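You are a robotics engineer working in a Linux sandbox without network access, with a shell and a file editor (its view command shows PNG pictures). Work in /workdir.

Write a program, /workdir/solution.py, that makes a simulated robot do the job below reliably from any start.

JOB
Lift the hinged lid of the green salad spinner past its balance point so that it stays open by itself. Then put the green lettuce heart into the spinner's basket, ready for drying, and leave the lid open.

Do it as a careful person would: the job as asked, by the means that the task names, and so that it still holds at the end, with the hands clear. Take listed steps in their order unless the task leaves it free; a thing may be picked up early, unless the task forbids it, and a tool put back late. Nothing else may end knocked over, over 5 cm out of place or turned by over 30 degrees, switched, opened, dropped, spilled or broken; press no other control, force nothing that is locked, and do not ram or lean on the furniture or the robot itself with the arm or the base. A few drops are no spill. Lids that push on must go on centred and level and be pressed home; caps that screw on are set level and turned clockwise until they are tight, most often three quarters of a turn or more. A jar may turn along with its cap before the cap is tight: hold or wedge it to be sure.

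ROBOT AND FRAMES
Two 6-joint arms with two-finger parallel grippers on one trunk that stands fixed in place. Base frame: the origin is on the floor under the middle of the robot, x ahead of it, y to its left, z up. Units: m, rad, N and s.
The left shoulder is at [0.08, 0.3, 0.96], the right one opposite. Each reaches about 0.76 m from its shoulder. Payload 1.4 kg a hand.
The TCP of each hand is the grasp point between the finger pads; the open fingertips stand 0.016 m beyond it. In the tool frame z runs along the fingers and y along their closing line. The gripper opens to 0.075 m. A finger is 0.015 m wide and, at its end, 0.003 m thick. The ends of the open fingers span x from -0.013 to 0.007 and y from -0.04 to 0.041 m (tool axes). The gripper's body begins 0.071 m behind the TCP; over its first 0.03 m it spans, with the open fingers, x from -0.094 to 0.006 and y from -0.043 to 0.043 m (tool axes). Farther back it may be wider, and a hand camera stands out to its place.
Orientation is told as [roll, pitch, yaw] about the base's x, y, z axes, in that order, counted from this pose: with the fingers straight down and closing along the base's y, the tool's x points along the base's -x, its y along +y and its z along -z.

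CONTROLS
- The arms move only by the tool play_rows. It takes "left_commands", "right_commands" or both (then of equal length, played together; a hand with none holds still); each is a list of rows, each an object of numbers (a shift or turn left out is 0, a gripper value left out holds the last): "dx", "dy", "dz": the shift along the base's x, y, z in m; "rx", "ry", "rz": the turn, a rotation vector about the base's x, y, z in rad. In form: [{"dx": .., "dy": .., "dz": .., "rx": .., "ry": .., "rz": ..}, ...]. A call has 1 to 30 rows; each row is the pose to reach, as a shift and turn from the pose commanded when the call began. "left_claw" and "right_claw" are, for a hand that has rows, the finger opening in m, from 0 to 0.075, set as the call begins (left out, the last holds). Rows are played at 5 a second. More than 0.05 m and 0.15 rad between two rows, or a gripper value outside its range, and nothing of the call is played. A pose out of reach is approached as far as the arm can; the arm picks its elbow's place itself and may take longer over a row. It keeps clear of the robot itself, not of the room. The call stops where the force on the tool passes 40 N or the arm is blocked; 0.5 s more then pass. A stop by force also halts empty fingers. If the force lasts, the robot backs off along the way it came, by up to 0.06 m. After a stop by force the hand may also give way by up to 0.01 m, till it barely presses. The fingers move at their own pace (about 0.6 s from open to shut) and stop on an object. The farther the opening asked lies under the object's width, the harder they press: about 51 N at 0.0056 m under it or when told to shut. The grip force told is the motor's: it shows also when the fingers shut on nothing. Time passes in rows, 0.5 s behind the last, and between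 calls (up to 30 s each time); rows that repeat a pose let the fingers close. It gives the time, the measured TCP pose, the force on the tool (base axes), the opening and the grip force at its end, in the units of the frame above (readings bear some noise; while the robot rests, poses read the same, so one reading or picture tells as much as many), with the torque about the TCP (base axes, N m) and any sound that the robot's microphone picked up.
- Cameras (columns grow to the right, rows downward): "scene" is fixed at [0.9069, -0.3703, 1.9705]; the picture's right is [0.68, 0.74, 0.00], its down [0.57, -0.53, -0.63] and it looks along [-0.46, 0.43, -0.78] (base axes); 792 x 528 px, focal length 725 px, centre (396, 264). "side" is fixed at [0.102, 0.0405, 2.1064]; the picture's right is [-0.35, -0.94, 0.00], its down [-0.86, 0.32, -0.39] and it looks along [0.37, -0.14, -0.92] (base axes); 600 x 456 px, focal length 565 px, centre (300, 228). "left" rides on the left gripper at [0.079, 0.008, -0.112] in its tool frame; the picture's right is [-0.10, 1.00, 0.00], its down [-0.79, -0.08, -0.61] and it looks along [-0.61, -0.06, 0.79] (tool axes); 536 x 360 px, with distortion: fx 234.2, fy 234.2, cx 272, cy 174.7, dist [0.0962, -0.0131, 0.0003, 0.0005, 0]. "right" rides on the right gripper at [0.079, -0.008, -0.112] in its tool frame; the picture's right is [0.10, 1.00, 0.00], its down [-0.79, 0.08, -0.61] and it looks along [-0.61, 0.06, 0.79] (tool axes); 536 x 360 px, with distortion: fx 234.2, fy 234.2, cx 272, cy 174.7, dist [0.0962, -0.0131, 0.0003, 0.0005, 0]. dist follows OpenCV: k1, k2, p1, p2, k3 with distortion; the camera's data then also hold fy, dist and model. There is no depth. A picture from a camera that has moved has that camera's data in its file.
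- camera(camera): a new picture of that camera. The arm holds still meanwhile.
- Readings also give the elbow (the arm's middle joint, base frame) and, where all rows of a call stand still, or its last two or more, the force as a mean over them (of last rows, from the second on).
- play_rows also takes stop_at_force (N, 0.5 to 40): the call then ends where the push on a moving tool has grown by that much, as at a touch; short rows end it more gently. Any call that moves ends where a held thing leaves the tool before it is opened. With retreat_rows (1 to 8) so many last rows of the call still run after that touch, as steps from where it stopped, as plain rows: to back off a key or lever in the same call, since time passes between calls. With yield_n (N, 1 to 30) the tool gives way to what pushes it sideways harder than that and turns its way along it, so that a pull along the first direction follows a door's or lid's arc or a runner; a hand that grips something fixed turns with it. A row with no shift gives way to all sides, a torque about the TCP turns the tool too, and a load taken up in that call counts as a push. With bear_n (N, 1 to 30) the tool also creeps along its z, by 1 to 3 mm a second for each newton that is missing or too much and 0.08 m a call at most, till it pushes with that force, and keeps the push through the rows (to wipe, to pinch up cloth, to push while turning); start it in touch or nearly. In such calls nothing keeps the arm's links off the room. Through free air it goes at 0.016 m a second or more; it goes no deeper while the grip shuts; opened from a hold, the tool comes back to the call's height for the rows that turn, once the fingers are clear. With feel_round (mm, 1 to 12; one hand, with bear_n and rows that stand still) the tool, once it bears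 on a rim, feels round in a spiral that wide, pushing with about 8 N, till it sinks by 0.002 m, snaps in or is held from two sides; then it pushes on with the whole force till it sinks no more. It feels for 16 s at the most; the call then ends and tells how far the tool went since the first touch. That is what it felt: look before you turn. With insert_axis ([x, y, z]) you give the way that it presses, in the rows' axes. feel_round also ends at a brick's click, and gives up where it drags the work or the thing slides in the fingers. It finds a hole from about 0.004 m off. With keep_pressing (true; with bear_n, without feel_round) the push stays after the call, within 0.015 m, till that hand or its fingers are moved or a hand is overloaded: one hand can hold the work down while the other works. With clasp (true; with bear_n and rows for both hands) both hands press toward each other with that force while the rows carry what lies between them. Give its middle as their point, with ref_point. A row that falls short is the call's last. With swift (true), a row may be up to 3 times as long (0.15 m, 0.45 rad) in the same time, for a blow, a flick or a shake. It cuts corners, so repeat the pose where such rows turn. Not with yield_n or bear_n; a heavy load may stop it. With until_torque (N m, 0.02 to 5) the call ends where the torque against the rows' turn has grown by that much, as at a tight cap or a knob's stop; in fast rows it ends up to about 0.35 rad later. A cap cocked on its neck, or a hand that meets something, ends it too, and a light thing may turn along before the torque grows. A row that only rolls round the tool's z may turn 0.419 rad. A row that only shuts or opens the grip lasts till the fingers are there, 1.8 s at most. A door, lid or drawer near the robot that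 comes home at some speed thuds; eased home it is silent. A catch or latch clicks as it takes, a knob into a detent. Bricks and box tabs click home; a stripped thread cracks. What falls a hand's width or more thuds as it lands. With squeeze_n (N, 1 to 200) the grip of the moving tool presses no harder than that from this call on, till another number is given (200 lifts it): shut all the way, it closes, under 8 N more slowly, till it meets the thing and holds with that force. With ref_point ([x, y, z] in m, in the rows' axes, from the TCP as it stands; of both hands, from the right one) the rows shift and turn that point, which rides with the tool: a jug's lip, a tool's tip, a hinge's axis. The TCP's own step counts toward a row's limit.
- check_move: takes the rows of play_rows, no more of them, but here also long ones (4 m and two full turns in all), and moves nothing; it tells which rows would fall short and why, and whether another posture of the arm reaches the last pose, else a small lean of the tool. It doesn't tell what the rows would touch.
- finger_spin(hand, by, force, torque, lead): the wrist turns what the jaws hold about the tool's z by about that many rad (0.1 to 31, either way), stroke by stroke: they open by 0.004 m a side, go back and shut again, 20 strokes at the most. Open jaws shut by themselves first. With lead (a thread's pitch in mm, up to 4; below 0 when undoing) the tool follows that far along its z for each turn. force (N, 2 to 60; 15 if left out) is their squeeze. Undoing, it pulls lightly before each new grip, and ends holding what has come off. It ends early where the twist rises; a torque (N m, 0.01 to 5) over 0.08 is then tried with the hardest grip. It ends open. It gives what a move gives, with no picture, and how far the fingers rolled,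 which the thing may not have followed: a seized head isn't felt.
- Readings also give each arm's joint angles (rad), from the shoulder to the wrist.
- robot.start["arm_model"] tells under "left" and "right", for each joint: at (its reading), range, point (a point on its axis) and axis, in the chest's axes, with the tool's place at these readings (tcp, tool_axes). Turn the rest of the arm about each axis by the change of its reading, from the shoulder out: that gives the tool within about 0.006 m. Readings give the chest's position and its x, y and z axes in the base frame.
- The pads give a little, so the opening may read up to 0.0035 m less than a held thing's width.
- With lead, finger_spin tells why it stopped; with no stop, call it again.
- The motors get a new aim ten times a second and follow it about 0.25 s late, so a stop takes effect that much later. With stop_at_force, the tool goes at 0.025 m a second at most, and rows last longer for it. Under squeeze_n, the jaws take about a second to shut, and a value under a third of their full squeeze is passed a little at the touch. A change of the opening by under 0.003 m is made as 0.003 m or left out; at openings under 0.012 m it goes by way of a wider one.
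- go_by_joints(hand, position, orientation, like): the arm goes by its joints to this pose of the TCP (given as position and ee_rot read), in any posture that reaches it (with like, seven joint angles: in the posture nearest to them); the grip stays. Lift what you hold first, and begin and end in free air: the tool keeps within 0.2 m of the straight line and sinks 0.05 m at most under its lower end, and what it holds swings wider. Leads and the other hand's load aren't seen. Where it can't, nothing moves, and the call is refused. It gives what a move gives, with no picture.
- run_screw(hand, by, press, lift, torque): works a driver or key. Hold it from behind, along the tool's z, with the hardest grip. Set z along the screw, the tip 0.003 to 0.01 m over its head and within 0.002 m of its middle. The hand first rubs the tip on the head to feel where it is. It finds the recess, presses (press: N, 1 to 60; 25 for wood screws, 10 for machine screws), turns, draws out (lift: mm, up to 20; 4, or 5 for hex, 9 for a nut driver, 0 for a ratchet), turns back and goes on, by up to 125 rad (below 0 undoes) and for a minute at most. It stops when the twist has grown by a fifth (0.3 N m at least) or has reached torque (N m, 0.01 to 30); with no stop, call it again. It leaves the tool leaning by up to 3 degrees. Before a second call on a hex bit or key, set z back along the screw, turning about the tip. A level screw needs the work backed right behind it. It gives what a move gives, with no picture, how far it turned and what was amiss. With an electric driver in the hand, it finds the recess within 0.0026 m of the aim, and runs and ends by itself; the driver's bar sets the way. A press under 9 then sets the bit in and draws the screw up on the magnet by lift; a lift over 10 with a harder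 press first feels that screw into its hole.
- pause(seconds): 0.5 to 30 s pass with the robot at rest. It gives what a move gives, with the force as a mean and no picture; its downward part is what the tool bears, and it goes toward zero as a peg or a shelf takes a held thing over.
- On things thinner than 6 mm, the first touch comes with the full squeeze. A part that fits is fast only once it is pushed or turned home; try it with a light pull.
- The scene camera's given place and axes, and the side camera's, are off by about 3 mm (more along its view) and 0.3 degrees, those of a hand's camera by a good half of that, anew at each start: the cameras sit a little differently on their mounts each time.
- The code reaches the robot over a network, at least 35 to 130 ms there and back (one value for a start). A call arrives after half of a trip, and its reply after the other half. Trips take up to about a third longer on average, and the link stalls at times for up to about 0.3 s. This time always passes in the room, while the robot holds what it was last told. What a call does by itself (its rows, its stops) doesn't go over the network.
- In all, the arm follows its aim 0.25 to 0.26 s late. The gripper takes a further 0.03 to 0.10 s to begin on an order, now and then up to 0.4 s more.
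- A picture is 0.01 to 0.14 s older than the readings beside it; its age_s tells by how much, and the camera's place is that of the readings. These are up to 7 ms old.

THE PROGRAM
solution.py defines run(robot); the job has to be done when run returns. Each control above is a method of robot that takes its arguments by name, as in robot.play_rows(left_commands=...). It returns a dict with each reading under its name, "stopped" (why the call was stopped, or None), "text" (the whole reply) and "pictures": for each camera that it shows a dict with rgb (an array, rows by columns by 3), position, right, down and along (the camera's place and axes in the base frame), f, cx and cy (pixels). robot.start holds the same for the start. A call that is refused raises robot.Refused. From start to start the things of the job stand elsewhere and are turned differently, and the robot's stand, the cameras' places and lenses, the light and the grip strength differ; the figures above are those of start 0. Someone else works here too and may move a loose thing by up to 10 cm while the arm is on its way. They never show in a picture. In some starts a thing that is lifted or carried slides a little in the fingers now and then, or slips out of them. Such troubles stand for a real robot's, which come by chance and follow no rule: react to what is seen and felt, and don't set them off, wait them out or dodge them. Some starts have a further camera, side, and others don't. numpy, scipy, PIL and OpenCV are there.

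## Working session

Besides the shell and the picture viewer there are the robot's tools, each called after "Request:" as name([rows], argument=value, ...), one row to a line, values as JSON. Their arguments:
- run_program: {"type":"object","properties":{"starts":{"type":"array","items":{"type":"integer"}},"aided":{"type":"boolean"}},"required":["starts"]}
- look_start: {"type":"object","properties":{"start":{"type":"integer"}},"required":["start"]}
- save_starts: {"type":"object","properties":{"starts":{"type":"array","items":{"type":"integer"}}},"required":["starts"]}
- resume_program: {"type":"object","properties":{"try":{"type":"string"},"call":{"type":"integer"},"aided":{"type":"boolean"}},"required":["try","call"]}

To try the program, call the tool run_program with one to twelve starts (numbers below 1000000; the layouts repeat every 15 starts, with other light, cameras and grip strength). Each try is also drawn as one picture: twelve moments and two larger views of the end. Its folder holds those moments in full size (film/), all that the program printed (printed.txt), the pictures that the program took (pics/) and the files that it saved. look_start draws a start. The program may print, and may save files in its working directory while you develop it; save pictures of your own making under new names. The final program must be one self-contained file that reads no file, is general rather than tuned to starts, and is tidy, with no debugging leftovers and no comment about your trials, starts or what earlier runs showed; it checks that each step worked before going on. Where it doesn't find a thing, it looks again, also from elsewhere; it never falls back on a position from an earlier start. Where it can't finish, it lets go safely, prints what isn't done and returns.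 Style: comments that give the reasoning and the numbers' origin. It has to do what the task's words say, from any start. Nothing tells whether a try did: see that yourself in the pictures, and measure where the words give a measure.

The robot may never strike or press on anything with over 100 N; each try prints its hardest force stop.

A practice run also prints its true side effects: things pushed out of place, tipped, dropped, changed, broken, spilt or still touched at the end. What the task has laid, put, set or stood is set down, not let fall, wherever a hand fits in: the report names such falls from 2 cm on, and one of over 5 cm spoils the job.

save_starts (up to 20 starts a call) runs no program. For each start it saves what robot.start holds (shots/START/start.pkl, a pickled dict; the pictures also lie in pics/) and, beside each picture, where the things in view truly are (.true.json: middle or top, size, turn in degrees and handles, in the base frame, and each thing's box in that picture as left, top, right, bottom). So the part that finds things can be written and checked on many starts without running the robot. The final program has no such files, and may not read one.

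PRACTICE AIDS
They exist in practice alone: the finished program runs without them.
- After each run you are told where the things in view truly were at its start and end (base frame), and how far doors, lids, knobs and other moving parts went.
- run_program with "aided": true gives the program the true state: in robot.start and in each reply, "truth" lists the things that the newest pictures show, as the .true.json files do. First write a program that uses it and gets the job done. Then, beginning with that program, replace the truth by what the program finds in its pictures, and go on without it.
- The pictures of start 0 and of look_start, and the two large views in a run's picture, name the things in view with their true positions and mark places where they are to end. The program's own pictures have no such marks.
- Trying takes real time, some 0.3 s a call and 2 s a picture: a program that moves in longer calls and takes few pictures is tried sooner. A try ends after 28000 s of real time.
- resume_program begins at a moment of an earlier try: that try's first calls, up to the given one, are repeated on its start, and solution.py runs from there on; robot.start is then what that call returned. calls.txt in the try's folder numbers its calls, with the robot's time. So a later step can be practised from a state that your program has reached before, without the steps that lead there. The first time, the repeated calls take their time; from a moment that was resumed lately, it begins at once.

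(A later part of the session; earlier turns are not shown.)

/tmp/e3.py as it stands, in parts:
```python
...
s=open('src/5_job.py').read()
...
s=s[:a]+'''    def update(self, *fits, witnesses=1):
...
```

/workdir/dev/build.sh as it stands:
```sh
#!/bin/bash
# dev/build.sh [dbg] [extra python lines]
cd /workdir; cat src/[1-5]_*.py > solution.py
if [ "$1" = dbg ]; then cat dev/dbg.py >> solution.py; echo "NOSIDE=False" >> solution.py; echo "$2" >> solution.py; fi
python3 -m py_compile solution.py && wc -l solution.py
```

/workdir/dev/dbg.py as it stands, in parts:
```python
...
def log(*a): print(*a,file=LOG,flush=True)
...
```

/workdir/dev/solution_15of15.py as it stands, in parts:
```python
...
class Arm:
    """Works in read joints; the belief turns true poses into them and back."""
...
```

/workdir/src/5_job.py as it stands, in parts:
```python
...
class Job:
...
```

View /workdir/runs/022_start156/film.png

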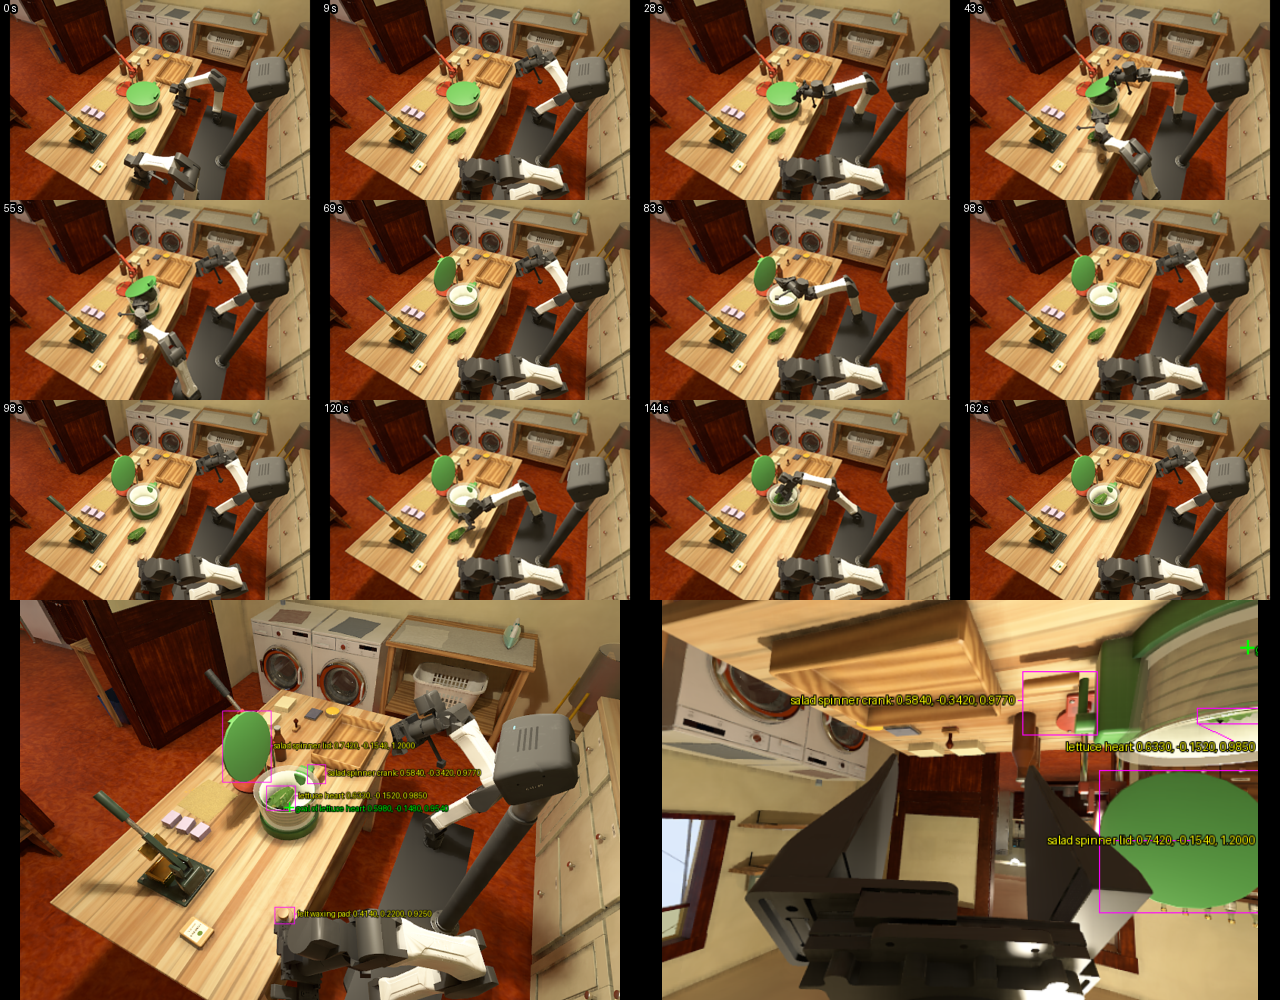

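```bash
cd /workdir && for r in 022_start156 022_start177; do echo == $r; tail -32 runs/$r/calls.txt | tr '\n' ';'; echo; ls runs/$r/pics | grep png | tr '\n' ' '; echo; done; cat dev/dbg.py
```

```text
== 022_start156
62 98.2 s camera;63 98.4 s camera;64 98.5 s camera;65 101.9 s play_rows;66 101.9 s camera;67 112.8 s play_rows;68 117.7 s play_rows;69 117.8 s camera;70 120.0 s play_rows;71 120.8 s play_rows;72 120.9 s camera;73 122.3 s play_rows;74 122.4 s camera;75 123.8 s play_rows;76 127.0 s play_rows;77 129.4 s play_rows;78 129.5 s camera;79 136.4 s play_rows;80 136.5 s camera;81 140.2 s play_rows;82 141.3 s play_rows;83 141.4 s camera;84 144.3 s play_rows;85 145.3 s play_rows;86 146.3 s play_rows;87 147.1 s play_rows;88 149.0 s play_rows;89 150.6 s play_rows;90 154.8 s play_rows;91 157.3 s play_rows;92 157.4 s camera;93 161.7 s play_rows;
000_left.png 000_right.png 000_scene.png 000_side.png 006_scene.png 007_side.png 010_left.png 014_right.png 016_right.png 019_right.png 029_left.png 032_left.png 042_left.png 043_scene.png 044_side.png 050_scene.png 051_side.png 053_right.png 058_right.png 061_right.png 066_right.png 067_scene.png 068_side.png 074_scene.png 075_side.png 076_scene.png 077_side.png 079_left.png 083_right.png 087_right.png 089_right.png 094_right.png 097_right.png 100_right.png 111_right.png 
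== 022_start177
48 76.0 s play_rows;49 76.1 s camera;50 76.3 s camera;51 76.5 s camera;52 76.6 s camera;53 80.5 s play_rows;54 80.7 s camera;55 92.2 s play_rows;56 92.4 s camera;57 94.5 s play_rows;58 95.3 s play_rows;59 95.5 s camera;60 96.9 s play_rows;61 97.1 s camera;62 98.6 s play_rows;63 101.6 s play_rows;64 104.0 s play_rows;65 104.2 s camera;66 110.5 s play_rows;67 110.7 s camera;68 114.5 s play_rows;69 115.4 s play_rows;70 115.5 s camera;71 118.0 s play_rows;72 118.9 s play_rows;73 121.0 s play_rows;74 122.5 s play_rows;75 126.7 s play_rows;76 131.4 s play_rows;77 135.7 s play_rows;78 135.8 s camera;79 140.2 s play_rows;
000_left.png 000_right.png 000_scene.png 000_side.png 004_scene.png 005_side.png 008_left.png 012_right.png 014_right.png 018_right.png 019_scene.png 020_side.png 033_left.png 034_scene.png 035_side.png 038_left.png 048_left.png 049_scene.png 050_side.png 052_left.png 053_scene.png 054_side.png 061_scene.png 062_side.png 063_scene.png 064_side.png 066_left.png 069_left.png 072_left.png 074_left.png 080_left.png 083_left.png 086_left.png 097_right.png 


# ======== development hooks (not part of the final program)
import pickle, time, os, traceback
np.set_printoptions(precision=3,suppress=True,linewidth=220)
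LOG=open('log.txt','w'); REC=[]; CNT=[0]
def log(*a): print(*a,file=LOG,flush=True)
def _overlay(thing,view,x0,x1,name):
    im=view.rgb[:,:,::-1].copy(); bl=None
    for x,col in ((x0,(255,255,0)),(x1,(255,0,255))):
        view.aim(x); c=thing.corners(x,view); bl=thing.blind(view)
        for kind,mix,nr in thing.contours(view,c,x):
            for u in view.project(mix@c): cv2.circle(im,(int(u[0]*8),int(u[1]*8)),7,col,-1,cv2.LINE_AA,3)
    cv2.drawContours(im,cv2.findContours(bl,cv2.RETR_LIST,cv2.CHAIN_APPROX_NONE)[0],-1,(0,0,255),1)
    os.makedirs('fits',exist_ok=True); cv2.imwrite('fits/'+name+'.jpg',im,[1,88])
_vi=View.__init__
def vi(s,name,picture,arms,x):
    _vi(s,name,picture,arms,x); s.rgb=np.asarray(picture['rgb']); s.id=len(REC)
    REC.append(dict(name=name,picture={k:v for k,v in picture.items() if k!='rgb'},png=cv2.imencode('.png',s.rgb)[1],q={h:(a.q,a.gap) for h,a in arms.items()},x=x.copy(),cov=JOB[0].belief.cov.copy(),holder=JOB[0].lettuce.holder,at=JOB[0].lettuce.gripped_at))
View.__init__=vi
_fit=Belief.fit
def fit(s,thing,views):
    f=_fit(s,thing,views); CNT[0]+=1; sc=np.array([1e3,1e3,1/DEG,1/DEG]) if thing.block==SPINNER else np.array([1e3,1e3,1e3,1/DEG,1/DEG]); ex=''
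    for v in views:
        _overlay(thing,v,s.x,f.x,'%03d_%s_%s'%(CNT[0],thing.name[:3],v.name))
        if v.name in BASE: ex+=' hand %s off %s'%(((true_pose(v.name,v.joints[v.name],f.x)[0]-true_pose(v.name,v.joints[v.name],s.x)[0])*1e3).round(1),(f.x[ERRORS[v.name]][:6]/DEG).round(1))
    log('  fit',CNT[0],thing.name[:7],[(v.name,v.id) for v in views],'sup',f.support.round(2),'sur %.0f'%f.surprise,(f.x[thing.block]*sc).round(1),'d',((f.x-s.x)[thing.block]*sc).round(1),ex)
    return f
Belief.fit=fit
def _wrap(cls,name,show=False):
    g=getattr(cls,name)
    def w(s,*a,**k):
        t=time.process_time()
        if not show: log(name,[x.hand if isinstance(x,Arm) else '' for x in a])
        try: r=g(s,*a,**k)
        except Setback as e: log('  !!',name,e); raise
        if show:
            for p in (r if isinstance(r,list) or not isinstance(r,Plan) else [r]): log('  ',name,p.arm.hand,'cost %.1f'%p.cost,p.values.round(3),'%.1fs'%(time.process_time()-t))
        return r
    setattr(cls,name,w)
for n in 'clear_hands find_spinner open_lid survey_lid take_handle raise_lid lower_lid let_go_of_handle reach_under_lid push_lid_over locate_lettuce pick lay_on_table lay_in_basket let_go_of_lettuce look_into_basket put_back'.split():
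    if hasattr(Job,n): _wrap(Job,n)
for n in 'plan_opening plan_picking plan_turning plan_placing'.split(): _wrap(Planner,n,True)
_pp=Planner.plan_placing
def pp(s,arm,middle,axis,near=None):
    p=_pp(s,arm,middle,axis,near); f=s.placing_faults(arm,p.values[None],middle,axis)
    log('      held',(middle*1e3).round(),axis.round(2),'margin %.2f room %.0f let %.0f sink %.0f'%(f[0].min(),f[1].min()*1e3,f[2].min()*1e3,f[3][0]*1e3)); return p
Planner.plan_placing=pp
_play=Arm.play
def play(s,postures,claw=None,**o):
    try: return _play(s,postures,claw,**o)
    finally:
        a,b=forward(s.hand,s.q),forward(s.hand,np.array(postures[-1])); r=LAST[0]
        log('    play',s.hand[0],len(postures),'t %.1f'%r['t'],'at',s.pose()[0],'err',((a[0]-b[0])*1e3).round(1),'%.1fdeg'%(Rot.from_matrix(a[1]@b[1].T).magnitude()/DEG),'gap',s.gap,'F',r[s.hand+'_force'],r['stopped'] or '',[l for l in r['text'].split('\n') if 'sound' in l.lower() or 'hear' in l.lower() or 'out of reach' in l] or '')
Arm.play=play
LAST=[None]; JOB=[None]
_read=Arm.read
def read(s,reply): LAST[0]=reply; return _read(s,reply)
Arm.read=read
_ji=Job.__init__
def ji(s,robot):
    JOB[0]=s; _ji(s,robot)
    if os.environ.get('NOSIDE') or NOSIDE: s.fixed=['scene']
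Job.__init__=ji
_sb=Lettuce.share_in_basket
def sb(s,v): r=_sb(s,v); log('  share',v.name,'%.2f'%r); return r
Lettuce.share_in_basket=sb
_run=run
def run(robot):
    try: _run(robot)
    except Exception: log(traceback.format_exc()); print(traceback.format_exc()[-700:])
    finally: pickle.dump(dict(rec=REC,start={k:v for k,v in robot.start.items() if k not in('pictures','truth')},mount={h:a.mount for h,a in JOB[0].arms.items()}),open('rec.pkl','wb'))
# own tests of the recoveries
DROP=None; SHIFT={}
_follow=Arm.follow
def follow(s,postures,pace,*a):
    global DROP
    names=[sys._getframe(i).f_code.co_name for i in range(1,4)]
    if DROP is not None and names==['go','go_to','lay_in_basket']:
        k=max(1,int(len(postures)*DROP)); DROP=None; _follow(s,postures[:k],pace); log('  DROP at',s.pose()[0]); s.set_gap(OPEN); s.set_gap(0.0); raise Setback('test drop')
    _follow(s,postures,pace,*a)
import sys
Arm.follow=follow
def _shifter(name):
    g=getattr(Job,name)
    def w(s,*a,**k):
        if name in SHIFT:
            i,d=SHIFT.pop(name); s.belief.x[i:i+len(d)]+=d; log('  SHIFT',name,i,d)
        return g(s,*a,**k)
    setattr(Job,name,w)
for n in 'take_handle reach_under_lid pick lay_in_basket survey_lid'.split(): _shifter(n)
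```

```bash
cd /workdir && ls runs/022_start156/film runs/022_start177/film && python - <<'EOF'
import cv2,numpy as np
a=[cv2.imread(f'runs/022_start156/pics/{n}.png') for n in ('097_right','100_right','111_right')]
b=[cv2.imread(f'runs/022_start177/pics/{n}.png') for n in ('083_left','086_left','097_right')]
cv2.imwrite('/tmp/m.png',np.vstack([np.hstack(a),np.hstack(b)]))
EOF
```

```text
runs/022_start156/film:
00_0s.png
01_9s.png
02_28s.png
03_43s.png
04_55s.png
05_69s.png
06_83s.png
07_98s.png
08_98s.png
09_120s.png
10_144s.png
11_162s.png

runs/022_start177/film:
00_0s.png
01_5s.png
02_23s.png
03_32s.png
04_44s.png
05_55s.png
06_64s.png
07_76s.png
08_92s.png
09_104s.png
10_127s.png
11_140s.png
```

View /tmp/m.png

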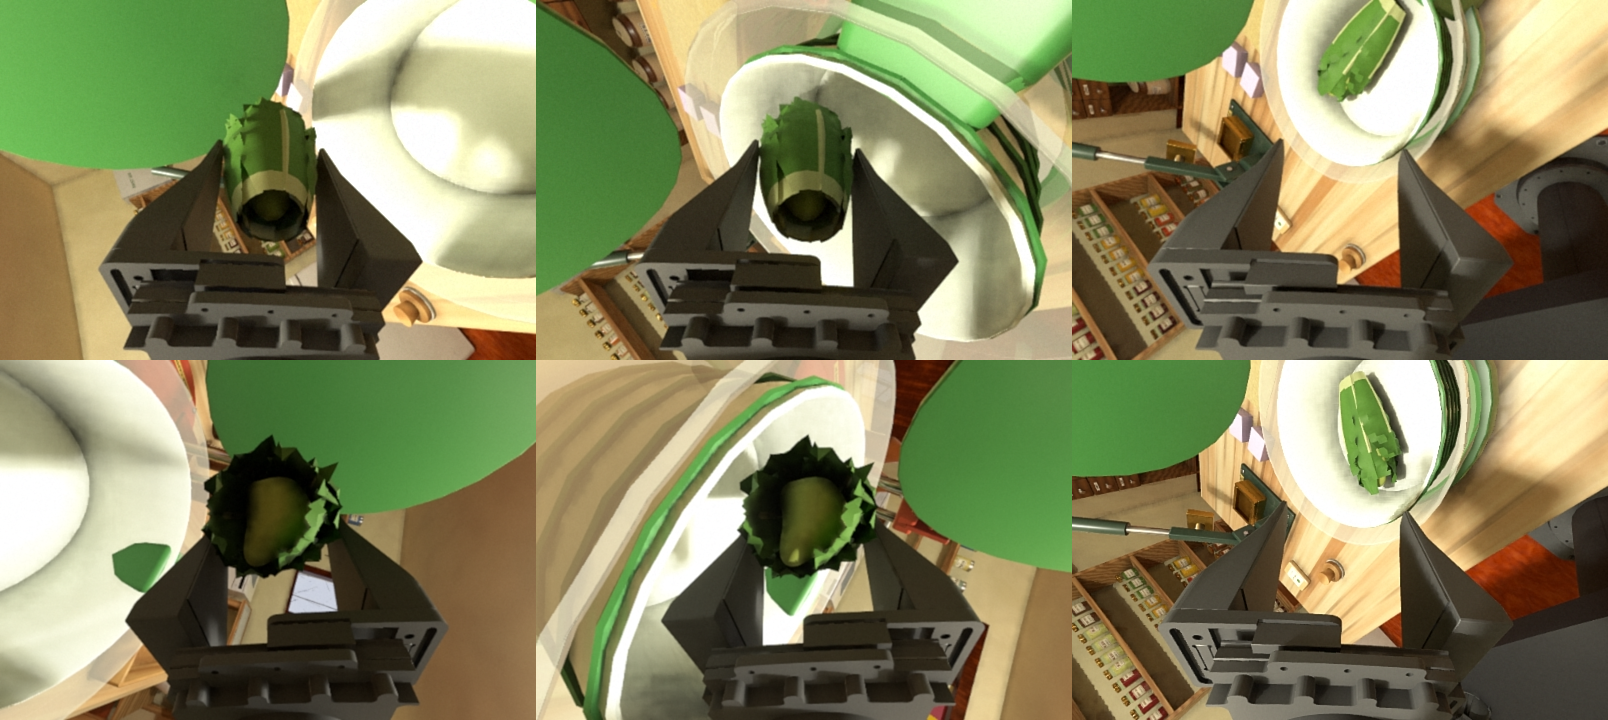

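```bash
cd /workdir && python - <<'EOF'
import cv2,numpy as np
a=cv2.imread('runs/022_start156/film/10_144s.png'); print(a.shape)
h,w=a.shape[:2]
c=a[int(h*0.25):int(h*0.65),int(w*0.35):int(w*0.7)]
cv2.imwrite('/tmp/m.png',cv2.resize(c,None,fx=4,fy=4,interpolation=cv2.INTER_CUBIC))
EOF
grep -h "" runs/018_start1*/log.txt | grep -E "held|play" | grep -B0 -A4 held | tail -40 | cut -c1-200
```

```text
(400, 640, 3)
    play l 1 t 103.7 at [0.583 0.02  1.009] err [ 1.  -1.1  3.6] 0.6deg gap 0.062 F [-8.0, 4.9, -4.4]  
    play l 1 t 104.5 at [0.585 0.02  1.008] err [ 2.3 -0.7  2.7] 0.6deg gap 0.062 F [1.1, -1.3, 2.0]  
    play l 1 t 105.2 at [0.585 0.02  1.008] err [ 2.2 -0.8  2.6] 0.7deg gap 0.062 F [5.4, -3.2, 4.1]  
--
      held [-9. -0. 10.] [-0.77  0.    0.64] margin 0.10 room 9 let 5 sink 15
      held [-9. -0. 10.] [-0.77  0.    0.64] margin 0.10 room 14 let 8 sink 14
    play l 4 t 85.5 at [0.506 0.228 1.042] err [3.1 0.  7.2] 1.0deg gap 0.0746 F [3.7, 0.1, 4.1]  
    play l 8 t 87.8 at [0.522 0.233 0.979] err [ 0.8 -1.6 -3.5] 0.4deg gap 0.0746 F [-3.4, 0.7, -0.3]  
    play l 1 t 88.7 at [0.521 0.234 0.982] err [-0.  -0.4 -0.9] 0.3deg gap 0.0746 F [-5.0, -0.1, -2.5]  
    play l 4 t 90.2 at [0.53  0.239 0.956] err [-0.3 -0.2  1.6] 0.3deg gap 0.0746 F [-11.0, 0.9, -3.5]  
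--
      held [-11.   0.  11.] [-0.77 -0.04  0.63] margin 0.10 room 14 let 8 sink 12
    play r 22 t 155.6 at [ 0.575 -0.071  1.128] err [  0.2   4.4 -14.3] 3.5deg gap 0.0624 F [7.8, 4.7, 3.4]  
      held [-11.   1.  11.] [-0.77 -0.07  0.64] margin 0.10 room 15 let 8 sink 12
    play r 10 t 158.7 at [ 0.573 -0.078  1.065] err [-1.8 -0.4 11.9] 1.7deg gap 0.0624 F [2.3, 1.7, -1.2]  
    play r 2 t 159.7 at [ 0.575 -0.078  1.056] err [-0.4 -0.6  3.7] 0.5deg gap 0.0624 F [0.3, 1.3, -0.4]  
    play r 1 t 160.7 at [ 0.575 -0.077  1.051] err [ 0.1  0.2 -1.1] 0.3deg gap 0.0624 F [-12.9, -6.5, -6.7]  
      held [-10.  -1.  12.] [-0.79 -0.04  0.62] margin 0.10 room 13 let 7 sink 12
    play r 6 t 163.0 at [ 0.583 -0.072  1.007] err [-0.7 -0.9  2.3] 0.6deg gap 0.0624 F [-2.7, -1.6, -1.5]  
    play r 4 t 164.4 at [ 0.584 -0.072  1.009] err [ 0.9 -0.5  2.1] 0.5deg gap 0.0686 F [-2.7, -1.5, -0.5]  
    play r 4 t 166.0 at [ 0.584 -0.072  1.009] err [0.7 0.2 0.1] 0.3deg gap 0.0746 F [2.0, 0.5, 1.1]  
    play r 17 t 170.1 at [ 0.582 -0.073  1.136] err [ 6.   2.3 -6.6] 0.4deg gap 0.0746 F [-2.3, -1.4, -3.0]  
--
      held [-9. -0. 10.] [-0.77  0.    0.64] margin 0.09 room 6 let 6 sink 17
      held [-9. -0. 10.] [-0.77  0.    0.64] margin 0.10 room 15 let 9 sink 14
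    play l 6 t 84.2 at [0.623 0.159 0.995] err [ 7.5 -4.  -8.4] 0.7deg gap 0.0749 F [8.1, -1.8, 1.0]  
    play l 6 t 86.2 at [0.645 0.138 0.981] err [-2.7  3.2 12.7] 1.4deg gap 0.0749 F [-9.3, 2.1, -1.1]  
    play l 2 t 87.3 at [0.647 0.136 0.967] err [ 0.1  1.2 -1.8] 0.2deg gap 0.0749 F [-11.4, 1.4, -1.4]  
    play l 4 t 88.9 at [0.666 0.118 0.951] err [ 1.7 -1.2  1.8] 0.5deg gap 0.0749 F [-7.4, 1.4, -0.9]  
--
      held [-11.  -0.  15.] [-0.74  0.01  0.67] margin 0.12 room 14 let 8 sink 11
    play r 19 t 151.4 at [ 0.54  -0.124  1.13 ] err [ -1.7   8.2 -12.9] 2.5deg gap 0.0614 F [9.7, 4.3, 5.2]  
      held [-11.  -0.  16.] [-0.73  0.02  0.68] margin 0.10 room 14 let 8 sink 10
    play r 10 t 154.7 at [ 0.536 -0.134  1.067] err [-1.5 -2.3 13.5] 2.3deg gap 0.0614 F [1.3, 0.6, 0.0]  
    play r 2 t 155.7 at [ 0.538 -0.133  1.053] err [-0.2 -0.6  0.2] 0.2deg gap 0.0614 F [-8.6, -3.4, -6.1]  
      held [-12.   0.  16.] [-0.71  0.01  0.71] margin 0.10 room 15 let 9 sink 11
    play r 6 t 158.5 at [ 0.547 -0.131  1.007] err [-0.6  1.1  1.2] 0.7deg gap 0.0614 F [-11.9, -4.3, -6.7]  
    play r 4 t 160.1 at [ 0.549 -0.131  1.009] err [1.7 0.1 2.2] 0.3deg gap 0.0674 F [-3.7, -0.2, -2.8]  
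    play r 4 t 161.7 at [ 0.552 -0.13   1.009] err [ 2.8  1.  -0.2] 0.8deg gap 0.0749 F [0.1, -1.0, -0.4]  
    play r 17 t 165.8 at [ 0.544 -0.136  1.14 ] err [ 3.5 -2.  -3.5] 0.4deg gap 0.0749 F [2.9, 1.2, 0.9]  
```

View /tmp/m.png

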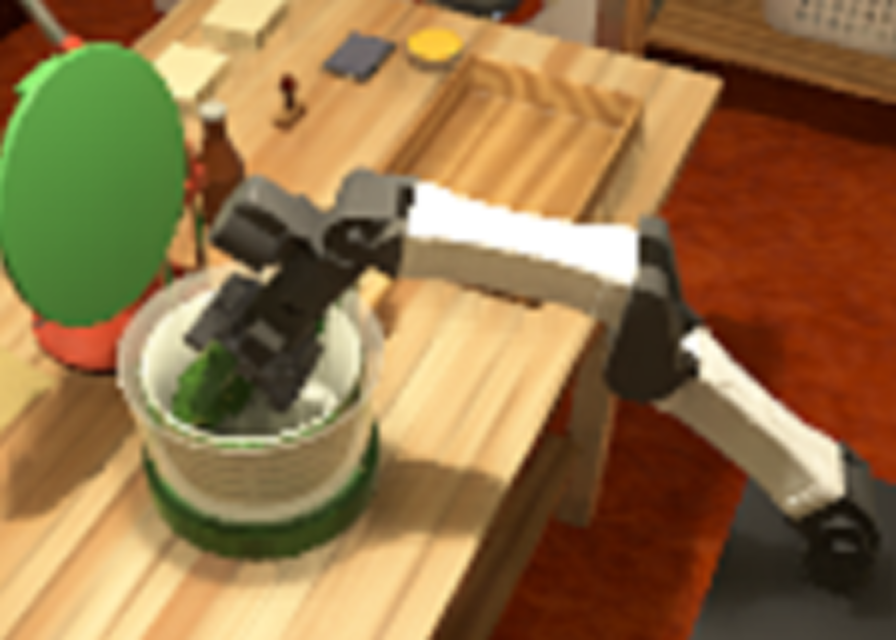

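```bash
cd /workdir && cat > dev/watch.py <<'EOF'
WATCH=[False]
_lib=Job.lay_in_basket
def lib(s):
    WATCH[0]=True
    try: return _lib(s)
    finally: WATCH[0]=False
Job.lay_in_basket=lib
_play2=Arm.play
def play2(s,postures,claw=None,**o):
    try: return _play2(s,postures,claw,**o)
    finally:
        if WATCH[0]:
            r=s.robot.camera(camera='side' if 'side' in JOB[0].fixed else 'scene')
            for t in r.get('truth') or []:
                if any(k in str(t.get('name')) for k in ('basket','lettuce','crank')): log('        TRUE',{k:v for k,v in t.items() if k not in('box','size','handles')})
Arm.play=play2
EOF
dev/build.sh dbg "$(cat dev/watch.py)"
```

```text
1641 solution.py
```

Request:
run_program(starts=[156,177], aided=true)

```text
start 156: the program ran to its end; ended at 159 s after 102 calls; force stops 0; side effects: none; picture: runs/023_start156/film.png
truly, at the start (base frame, m): salad spinner lid middle [0.595, -0.15, 1.072], turned to -0.0 degrees (shut 0.0, open 100.0); lettuce heart middle [0.524, 0.094, 0.931], turned 71.0 degrees; felt waxing pad middle [0.414, 0.22, 0.925], turned 97.0 degrees; salad spinner crank middle [0.6, -0.345, 0.977], turned to 0.0 degrees (shut 0.0, open 360.0); salad spinner middle [0.6, -0.165, 0.983], turned -90.0 degrees; comfrey packet middle [0.63, 0.37, 0.909], turned 86.0 degrees; spinner basket middle [0.6, -0.15, 0.986], turned to 0.0 degrees (shut 0.0, open 360.0); market tray middle [0.55, -0.65, 0.93], turned 90.0 degrees
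truly, at the end (base frame, m): salad spinner lid middle [0.743, -0.155, 1.199], turned to 99.0 degrees (shut 0.0, open 100.0); lettuce heart middle [0.634, -0.15, 0.985], turned 88.0 degrees; spinner basket top [0.597, -0.148, 0.954], turned -91.0 degrees; felt waxing pad middle [0.414, 0.22, 0.925], turned 97.0 degrees; salad spinner crank middle [0.588, -0.343, 0.977], turned to 0.3 degrees (shut 0.0, open 360.0)
truly, parts that move: salad spinner lid turns from 0 (shut) to 100 (open) degrees: -0 at the start, -0 to 99.1 on the way, 99 at the end; salad spinner crank turns from 0 (shut) to 360 (open) degrees: 0 at the start, 0 to 0.3 on the way, 0.3 at the end; spinner basket turns from 0 (shut) to 360 (open) degrees: 0 at the start, 0 to 0 on the way, 0 at the end; bottle capper lever turns from 0 (shut) to 53 (open) degrees: -0 at the start, -0 to -0 on the way, -0 at the end; soap press lever turns from 0 (shut) to 53 (open) degrees: -0 at the start, -0 to -0 on the way, -0 at the end; spinner basket turns from 0 (shut) to 360 (open) degrees: 0 at the start, 0 to 0 on the way, 0 at the end; spinner basket turns from 0 (shut) to 360 (open) degrees: 0 at the start, 0 to 1.4 on the way, 1.4 at the end
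The lid stands open.
The lettuce lies in the basket.

start 177: the program ran to its end; ended at 145 s after 92 calls; force stops 0; side effects: none; picture: runs/023_start177/film.png
truly, at the start (base frame, m): salad spinner lid middle [0.545, -0.1, 1.072], turned to -0.0 degrees (shut 0.0, open 100.0); lettuce heart middle [0.677, 0.113, 0.931], turned 124.0 degrees; felt waxing pad middle [0.499, 0.27, 0.925], turned 97.0 degrees; market tray middle [0.5, -0.6, 0.93], turned 90.0 degrees; comfrey packet middle [0.58, 0.42, 0.909], turned 86.0 degrees; salad spinner crank middle [0.55, -0.295, 0.977], turned to 0.0 degrees (shut 0.0, open 360.0); spinner basket middle [0.55, -0.1, 0.986], turned to 0.0 degrees (shut 0.0, open 360.0)
truly, at the end (base frame, m): salad spinner lid middle [0.688, -0.102, 1.2], turned to 96.0 degrees (shut 0.0, open 100.0); lettuce heart middle [0.596, -0.091, 1.024], turned 144.0 degrees; spinner basket top [0.548, -0.1, 0.954], turned -96.0 degrees; salad spinner crank middle [0.547, -0.295, 0.977], turned to -1.4 degrees (shut 0.0, open 360.0); felt waxing pad middle [0.499, 0.27, 0.925], turned 97.0 degrees; market tray middle [0.5, -0.6, 0.93], turned 90.0 degrees; comfrey packet middle [0.58, 0.42, 0.909], turned 86.0 degrees
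truly, parts that move: salad spinner lid turns from 0 (shut) to 100 (open) degrees: -0 at the start, -0 to 96 on the way, 96 at the end; salad spinner crank turns from 0 (shut) to 360 (open) degrees: 0 at the start, -1.4 to 0 on the way, -1.4 at the end; spinner basket turns from 0 (shut) to 360 (open) degrees: 0 at the start, 0 to 0 on the way, -0 at the end; bottle capper lever turns from 0 (shut) to 53 (open) degrees: -0 at the start, -0 to -0 on the way, -0 at the end; soap press lever turns from 0 (shut) to 53 (open) degrees: -0 at the start, -0 to -0 on the way, -0 at the end; spinner basket turns from 0 (shut) to 360 (open) degrees: -0 at the start, -0 to -0 on the way, -0 at the end; spinner basket turns from 0 (shut) to 360 (open) degrees: 0 at the start, -2.8 to 0 on the way, -2.8 at the end; spinner basket turns from 0 (shut) to 360 (open) degrees: -5.6 at the start, -5.6 to -5.6 on the way, -5.6 at the end
The lid stands open.
The lettuce lies in the basket.
```

```bash
cd /workdir && sed -n '/^locate_lettuce/,$p' runs/023_start177/log.txt | cut -c1-230 | grep -v crank | tail -70; python - <<'EOF'
import cv2,numpy as np,glob
fs=sorted(glob.glob('/workdir/runs/023_start177/pics/*.png'))[-12:]
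print([f.split('/')[-1] for f in fs])
ims=[]
for f in fs:
    im=cv2.imread(f)
    ims.append(cv2.resize(im,(480,340)))
cv2.imwrite('/tmp/m.png',np.vstack([np.hstack(ims[i:i+4]) for i in (0,4,8)]))
EOF
```

```text
  fit 29 lettuce [('left', 26)] sup [0.53] sur 1 [679.5 109.5 930.4 121.2   1.4] d [ 4.  -4.8 -0.  -1.7  2.8]  hand [-0.  0. -0.] off [-0.2  0.2 -0.1 -0.7  1.1  1.3]
  fit 30 lettuce [('left', 26)] sup [0.35] sur 3 [676.4 110.3 934.  130.7  19.2] d [  0.1  -2.8   1.9   7.7 -14.4]  hand [-0.  0. -0.] off [-0.2  0.2 -0.1 -0.7  1.1  1.3]
  fit 31 lettuce [('left', 26)] sup [0.08] sur 1 [678.8 116.4 935.4 121.8  65.8] d [ 2.4  3.5  1.1 -1.1 -2.8]  hand [-0. -0.  0.] off [-0.2  0.2 -0.1 -0.7  1.1  1.3]
   plan_placing left cost 8.7 [ 0.887  0.016 -1.309  0.04   0.008  0.013  0.015  0.31 ] 0.9s
      held [-3. -1.  8.] [ 0.64  0.03 -0.77] margin 0.09 room 4 let 5 sink 19
    play l 18 t 109.6 at [ 0.578 -0.08   1.156] err [ 2.2 -2.6 11.8] 3.0deg gap 0.0624 F [-9.4, 8.6, -7.7]  
        TRUE {'name': 'lettuce heart', 'centre': [0.589, -0.083, 1.153], 'yaw': 103.0, 'tilt': 51, 'foot_top_z': [1.092, 1.214]}
        TRUE {'name': 'spinner basket', 'top': [0.549, -0.1, 0.954], 'yaw': -91.0}
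        TRUE {'name': 'spinner basket', 'centre': [0.549, -0.1, 0.986], 'moves': 'turns', 'axis': [0.0, 0.0, 1.0], 'pivot': [0.549, -0.1, 0.95], 'now': 0.0, 'shut_open': [0.0, 360.0]}
  fit 32 lettuce [('left', 27)] sup [0.76] sur 2 [681.4 109.2 927.3 119.5   3.3] d [ 1.9 -0.2 -3.1 -1.7  1.9]  hand [ 0.  0. -0.] off [-0.2  0.2 -0.1 -0.7  1.1  1.3]
  fit 33 salad s [('left', 27)] sup [0.57] sur 1 [548.7 -98.   -0.9  96. ] d [ 0.3  0.3 -0.2 -0.1]  hand [1.1 0.2 0.1] off [-0.   0.2 -0.1 -0.8  1.3  2.1]
   plan_placing left cost 10.1 [ 0.888  0.014 -1.237  0.04   0.008  0.016  0.015  0.303] 0.3s
      held [-1. -0. 11.] [ 0.67  0.05 -0.74] margin 0.09 room 3 let 4 sink 20
    play l 13 t 113.6 at [ 0.574 -0.076  1.065] err [0.9 1.  8.7] 1.3deg gap 0.0624 F [2.3, -0.6, 1.7]  
        TRUE {'name': 'lettuce heart', 'centre': [0.583, -0.077, 1.061], 'yaw': 106.0, 'tilt': 45, 'foot_top_z': [0.995, 1.127]}
        TRUE {'name': 'spinner basket', 'top': [0.549, -0.1, 0.954], 'yaw': -91.0}
        TRUE {'name': 'spinner basket', 'centre': [0.549, -0.1, 0.986], 'moves': 'turns', 'axis': [0.0, 0.0, 1.0], 'pivot': [0.549, -0.1, 0.95], 'now': 0.0, 'shut_open': [0.0, 360.0]}
    play l 2 t 114.8 at [ 0.573 -0.075  1.054] err [-0.1  2.6 -2.7] 0.7deg gap 0.0624 F [-10.2, 9.4, -7.4]  
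        TRUE {'name': 'lettuce heart', 'centre': [0.581, -0.076, 1.049], 'yaw': 106.0, 'tilt': 44, 'foot_top_z': [0.982, 1.116]}
        TRUE {'name': 'spinner basket', 'top': [0.549, -0.1, 0.954], 'yaw': -91.0}
        TRUE {'name': 'spinner basket', 'centre': [0.549, -0.1, 0.986], 'moves': 'turns', 'axis': [0.0, 0.0, 1.0], 'pivot': [0.549, -0.1, 0.95], 'now': 0.0, 'shut_open': [0.0, 360.0]}
    play l 1 t 115.9 at [ 0.573 -0.077  1.053] err [ 0.1  0.3 -3.9] 0.7deg gap 0.0624 F [-8.9, 8.1, -6.4]  
        TRUE {'name': 'lettuce heart', 'centre': [0.582, -0.078, 1.048], 'yaw': 106.0, 'tilt': 44, 'foot_top_z': [0.981, 1.115]}
        TRUE {'name': 'spinner basket', 'top': [0.549, -0.1, 0.954], 'yaw': -91.0}
        TRUE {'name': 'spinner basket', 'centre': [0.549, -0.1, 0.986], 'moves': 'turns', 'axis': [0.0, 0.0, 1.0], 'pivot': [0.549, -0.1, 0.95], 'now': 0.0, 'shut_open': [0.0, 360.0]}
    play l 1 t 117.0 at [ 0.574 -0.078  1.054] err [ 0.6 -1.2 -2.8] 0.3deg gap 0.0624 F [3.5, -2.6, 1.2]  
        TRUE {'name': 'lettuce heart', 'centre': [0.583, -0.08, 1.048], 'yaw': 106.0, 'tilt': 44, 'foot_top_z': [0.982, 1.114]}
        TRUE {'name': 'spinner basket', 'top': [0.549, -0.1, 0.954], 'yaw': -91.0}
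        TRUE {'name': 'spinner basket', 'centre': [0.549, -0.1, 0.986], 'moves': 'turns', 'axis': [0.0, 0.0, 1.0], 'pivot': [0.549, -0.1, 0.95], 'now': 0.0, 'shut_open': [0.0, 360.0]}
  fit 34 lettuce [('left', 28)] sup [0.68] sur 0 [682.2 109.  926.7 119.1   3.1] d [ 0.8 -0.3 -0.6 -0.5 -0.2]  hand [-0.  0.  0.] off [-0.   0.2 -0.1 -0.8  1.3  2.1]
  fit 35 salad s [('left', 28)] sup [0.69] sur 2 [549.  -98.3  -0.7  95.9] d [ 0.2 -0.4  0.2 -0.1]  hand [-0.1  2.1 -0.3] off [-0.1  0.1 -0.1 -1.1  1.3  2.1]
   plan_placing left cost 11.0 [ 0.904  0.014 -1.212  0.04   0.008  0.018  0.015  0.31 ] 0.3s
      held [-1.  0. 12.] [ 0.67  0.06 -0.74] margin 0.09 room 3 let 4 sink 22
    play l 6 t 119.9 at [ 0.579 -0.083  1.02 ] err [-2.   0.5  5.8] 0.4deg gap 0.0624 F [-12.0, 10.6, -6.3]  
        TRUE {'name': 'lettuce heart', 'centre': [0.588, -0.086, 1.015], 'yaw': 103.0, 'tilt': 40, 'foot_top_z': [0.949, 1.081]}
        TRUE {'name': 'spinner basket', 'top': [0.549, -0.1, 0.954], 'yaw': -91.0}
        TRUE {'name': 'spinner basket', 'centre': [0.549, -0.1, 0.986], 'moves': 'turns', 'axis': [0.0, 0.0, 1.0], 'pivot': [0.549, -0.1, 0.95], 'now': -0.5, 'shut_open': [0.0, 360.0]}
    play l 1 t 120.8 at [ 0.58  -0.083  1.019] err [-1.5  0.9  4.3] 0.4deg gap 0.0624 F [-0.4, 0.6, 0.4]  
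        TRUE {'name': 'lettuce heart', 'centre': [0.588, -0.086, 1.014], 'yaw': 102.0, 'tilt': 40, 'foot_top_z': [0.948, 1.079]}
        TRUE {'name': 'spinner basket', 'top': [0.549, -0.1, 0.954], 'yaw': -91.0}
        TRUE {'name': 'spinner basket', 'centre': [0.549, -0.1, 0.986], 'moves': 'turns', 'axis': [0.0, 0.0, 1.0], 'pivot': [0.549, -0.1, 0.95], 'now': -0.6, 'shut_open': [0.0, 360.0]}
    play l 1 t 121.8 at [ 0.58  -0.084  1.012] err [-1.7 -0.3 -2.8] 0.4deg gap 0.0624 F [-13.6, 11.9, -5.1]  
        TRUE {'name': 'lettuce heart', 'centre': [0.589, -0.086, 1.007], 'yaw': 100.0, 'tilt': 38, 'foot_top_z': [0.943, 1.071]}
        TRUE {'name': 'spinner basket', 'top': [0.549, -0.1, 0.954], 'yaw': -92.0}
        TRUE {'name': 'spinner basket', 'centre': [0.549, -0.1, 0.986], 'moves': 'turns', 'axis': [0.0, 0.0, 1.0], 'pivot': [0.549, -0.1, 0.95], 'now': -0.6, 'shut_open': [0.0, 360.0]}
    play l 1 t 122.8 at [ 0.581 -0.083  1.012] err [-0.4  0.6 -2.5] 1.0deg gap 0.0624 F [-9.6, 8.0, -4.7]  
        TRUE {'name': 'lettuce heart', 'centre': [0.589, -0.086, 1.007], 'yaw': 99.0, 'tilt': 38, 'foot_top_z': [0.943, 1.071]}
        TRUE {'name': 'spinner basket', 'top': [0.549, -0.1, 0.954], 'yaw': -92.0}
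        TRUE {'name': 'spinner basket', 'centre': [0.549, -0.1, 0.986], 'moves': 'turns', 'axis': [0.0, 0.0, 1.0], 'pivot': [0.549, -0.1, 0.95], 'now': -1.0, 'shut_open': [0.0, 360.0]}
let_go_of_lettuce ['left']
    play l 4 t 124.6 at [ 0.582 -0.083  1.012] err [ 0.8 -0.4  0.6] 0.3deg gap 0.0685 F [-6.1, 5.2, -2.1]  
        TRUE {'name': 'lettuce heart', 'centre': [0.589, -0.088, 1.005], 'yaw': 97.0, 'tilt': 40, 'foot_top_z': [0.938, 1.071]}
        TRUE {'name': 'spinner basket', 'top': [0.549, -0.1, 0.954], 'yaw': -94.0}
        TRUE {'name': 'spinner basket', 'centre': [0.549, -0.1, 0.986], 'moves': 'turns', 'axis': [0.0, 0.0, 1.0], 'pivot': [0.549, -0.1, 0.95], 'now': -2.6, 'shut_open': [0.0, 360.0]}
    play l 4 t 126.2 at [ 0.583 -0.083  1.014] err [ 1.3 -0.1  1.1] 0.6deg gap 0.0746 F [-5.5, 3.6, -1.9]  
        TRUE {'name': 'lettuce heart', 'centre': [0.589, -0.088, 1.004], 'yaw': 97.0, 'tilt': 41, 'foot_top_z': [0.937, 1.071]}
        TRUE {'name': 'spinner basket', 'top': [0.549, -0.1, 0.954], 'yaw': -94.0}
        TRUE {'name': 'spinner basket', 'centre': [0.549, -0.1, 0.986], 'moves': 'turns', 'axis': [0.0, 0.0, 1.0], 'pivot': [0.549, -0.1, 0.95], 'now': -2.8, 'shut_open': [0.0, 360.0]}
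    play l 18 t 130.6 at [ 0.579 -0.083  1.148] err [ 6.4 -7.2 -0.2] 1.9deg gap 0.0746 F [-0.3, 0.6, -2.9]  
        TRUE {'name': 'lettuce heart', 'centre': [0.596, -0.091, 1.024], 'yaw': 144.0, 'tilt': 87, 'foot_top_z': [0.952, 1.096]}
        TRUE {'name': 'spinner basket', 'top': [0.548, -0.1, 0.954], 'yaw': -96.0}
        TRUE {'name': 'spinner basket', 'centre': [0.548, -0.1, 0.986], 'moves': 'turns', 'axis': [0.0, 0.0, 1.0], 'pivot': [0.548, -0.1, 0.95], 'now': -5.6, 'shut_open': [0.0, 360.0]}
look_into_basket []
    play l 20 t 135.3 at [0.264 0.408 1.201] err [ 2.4  1.1 12.3] 1.5deg gap 0.0746 F [2.0, -2.2, 4.7]  
    play r 18 t 139.7 at [ 0.471 -0.119  1.175] err [-2.8 -1.5  2.9] 0.7deg gap 0.0749 F [-6.6, -5.8, -8.4]  
  fit 36 salad s [('right', 29)] sup [0.8] sur 3 [551.1 -98.2  -1.7  97.8] d [ 2.1  0.2 -1.   1.9]  hand [-2.3 -0.2  1.4] off [-0.1 -0.   0.8 -4.2 -1.6  0.6]
  share right 0.80
put_back []
clear_hands []
    play r 18 t 144.4 at [ 0.262 -0.397  1.201] err [-0.4  2.5 -2.3] 0.9deg gap 0.0749 F [0.7, -0.7, 4.5]  
['083_side.png', '086_side.png', '088_side.png', '089_left.png', '091_side.png', '093_side.png', '095_side.png', '098_side.png', '100_side.png', '102_side.png', '105_side.png', '109_right.png']
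```

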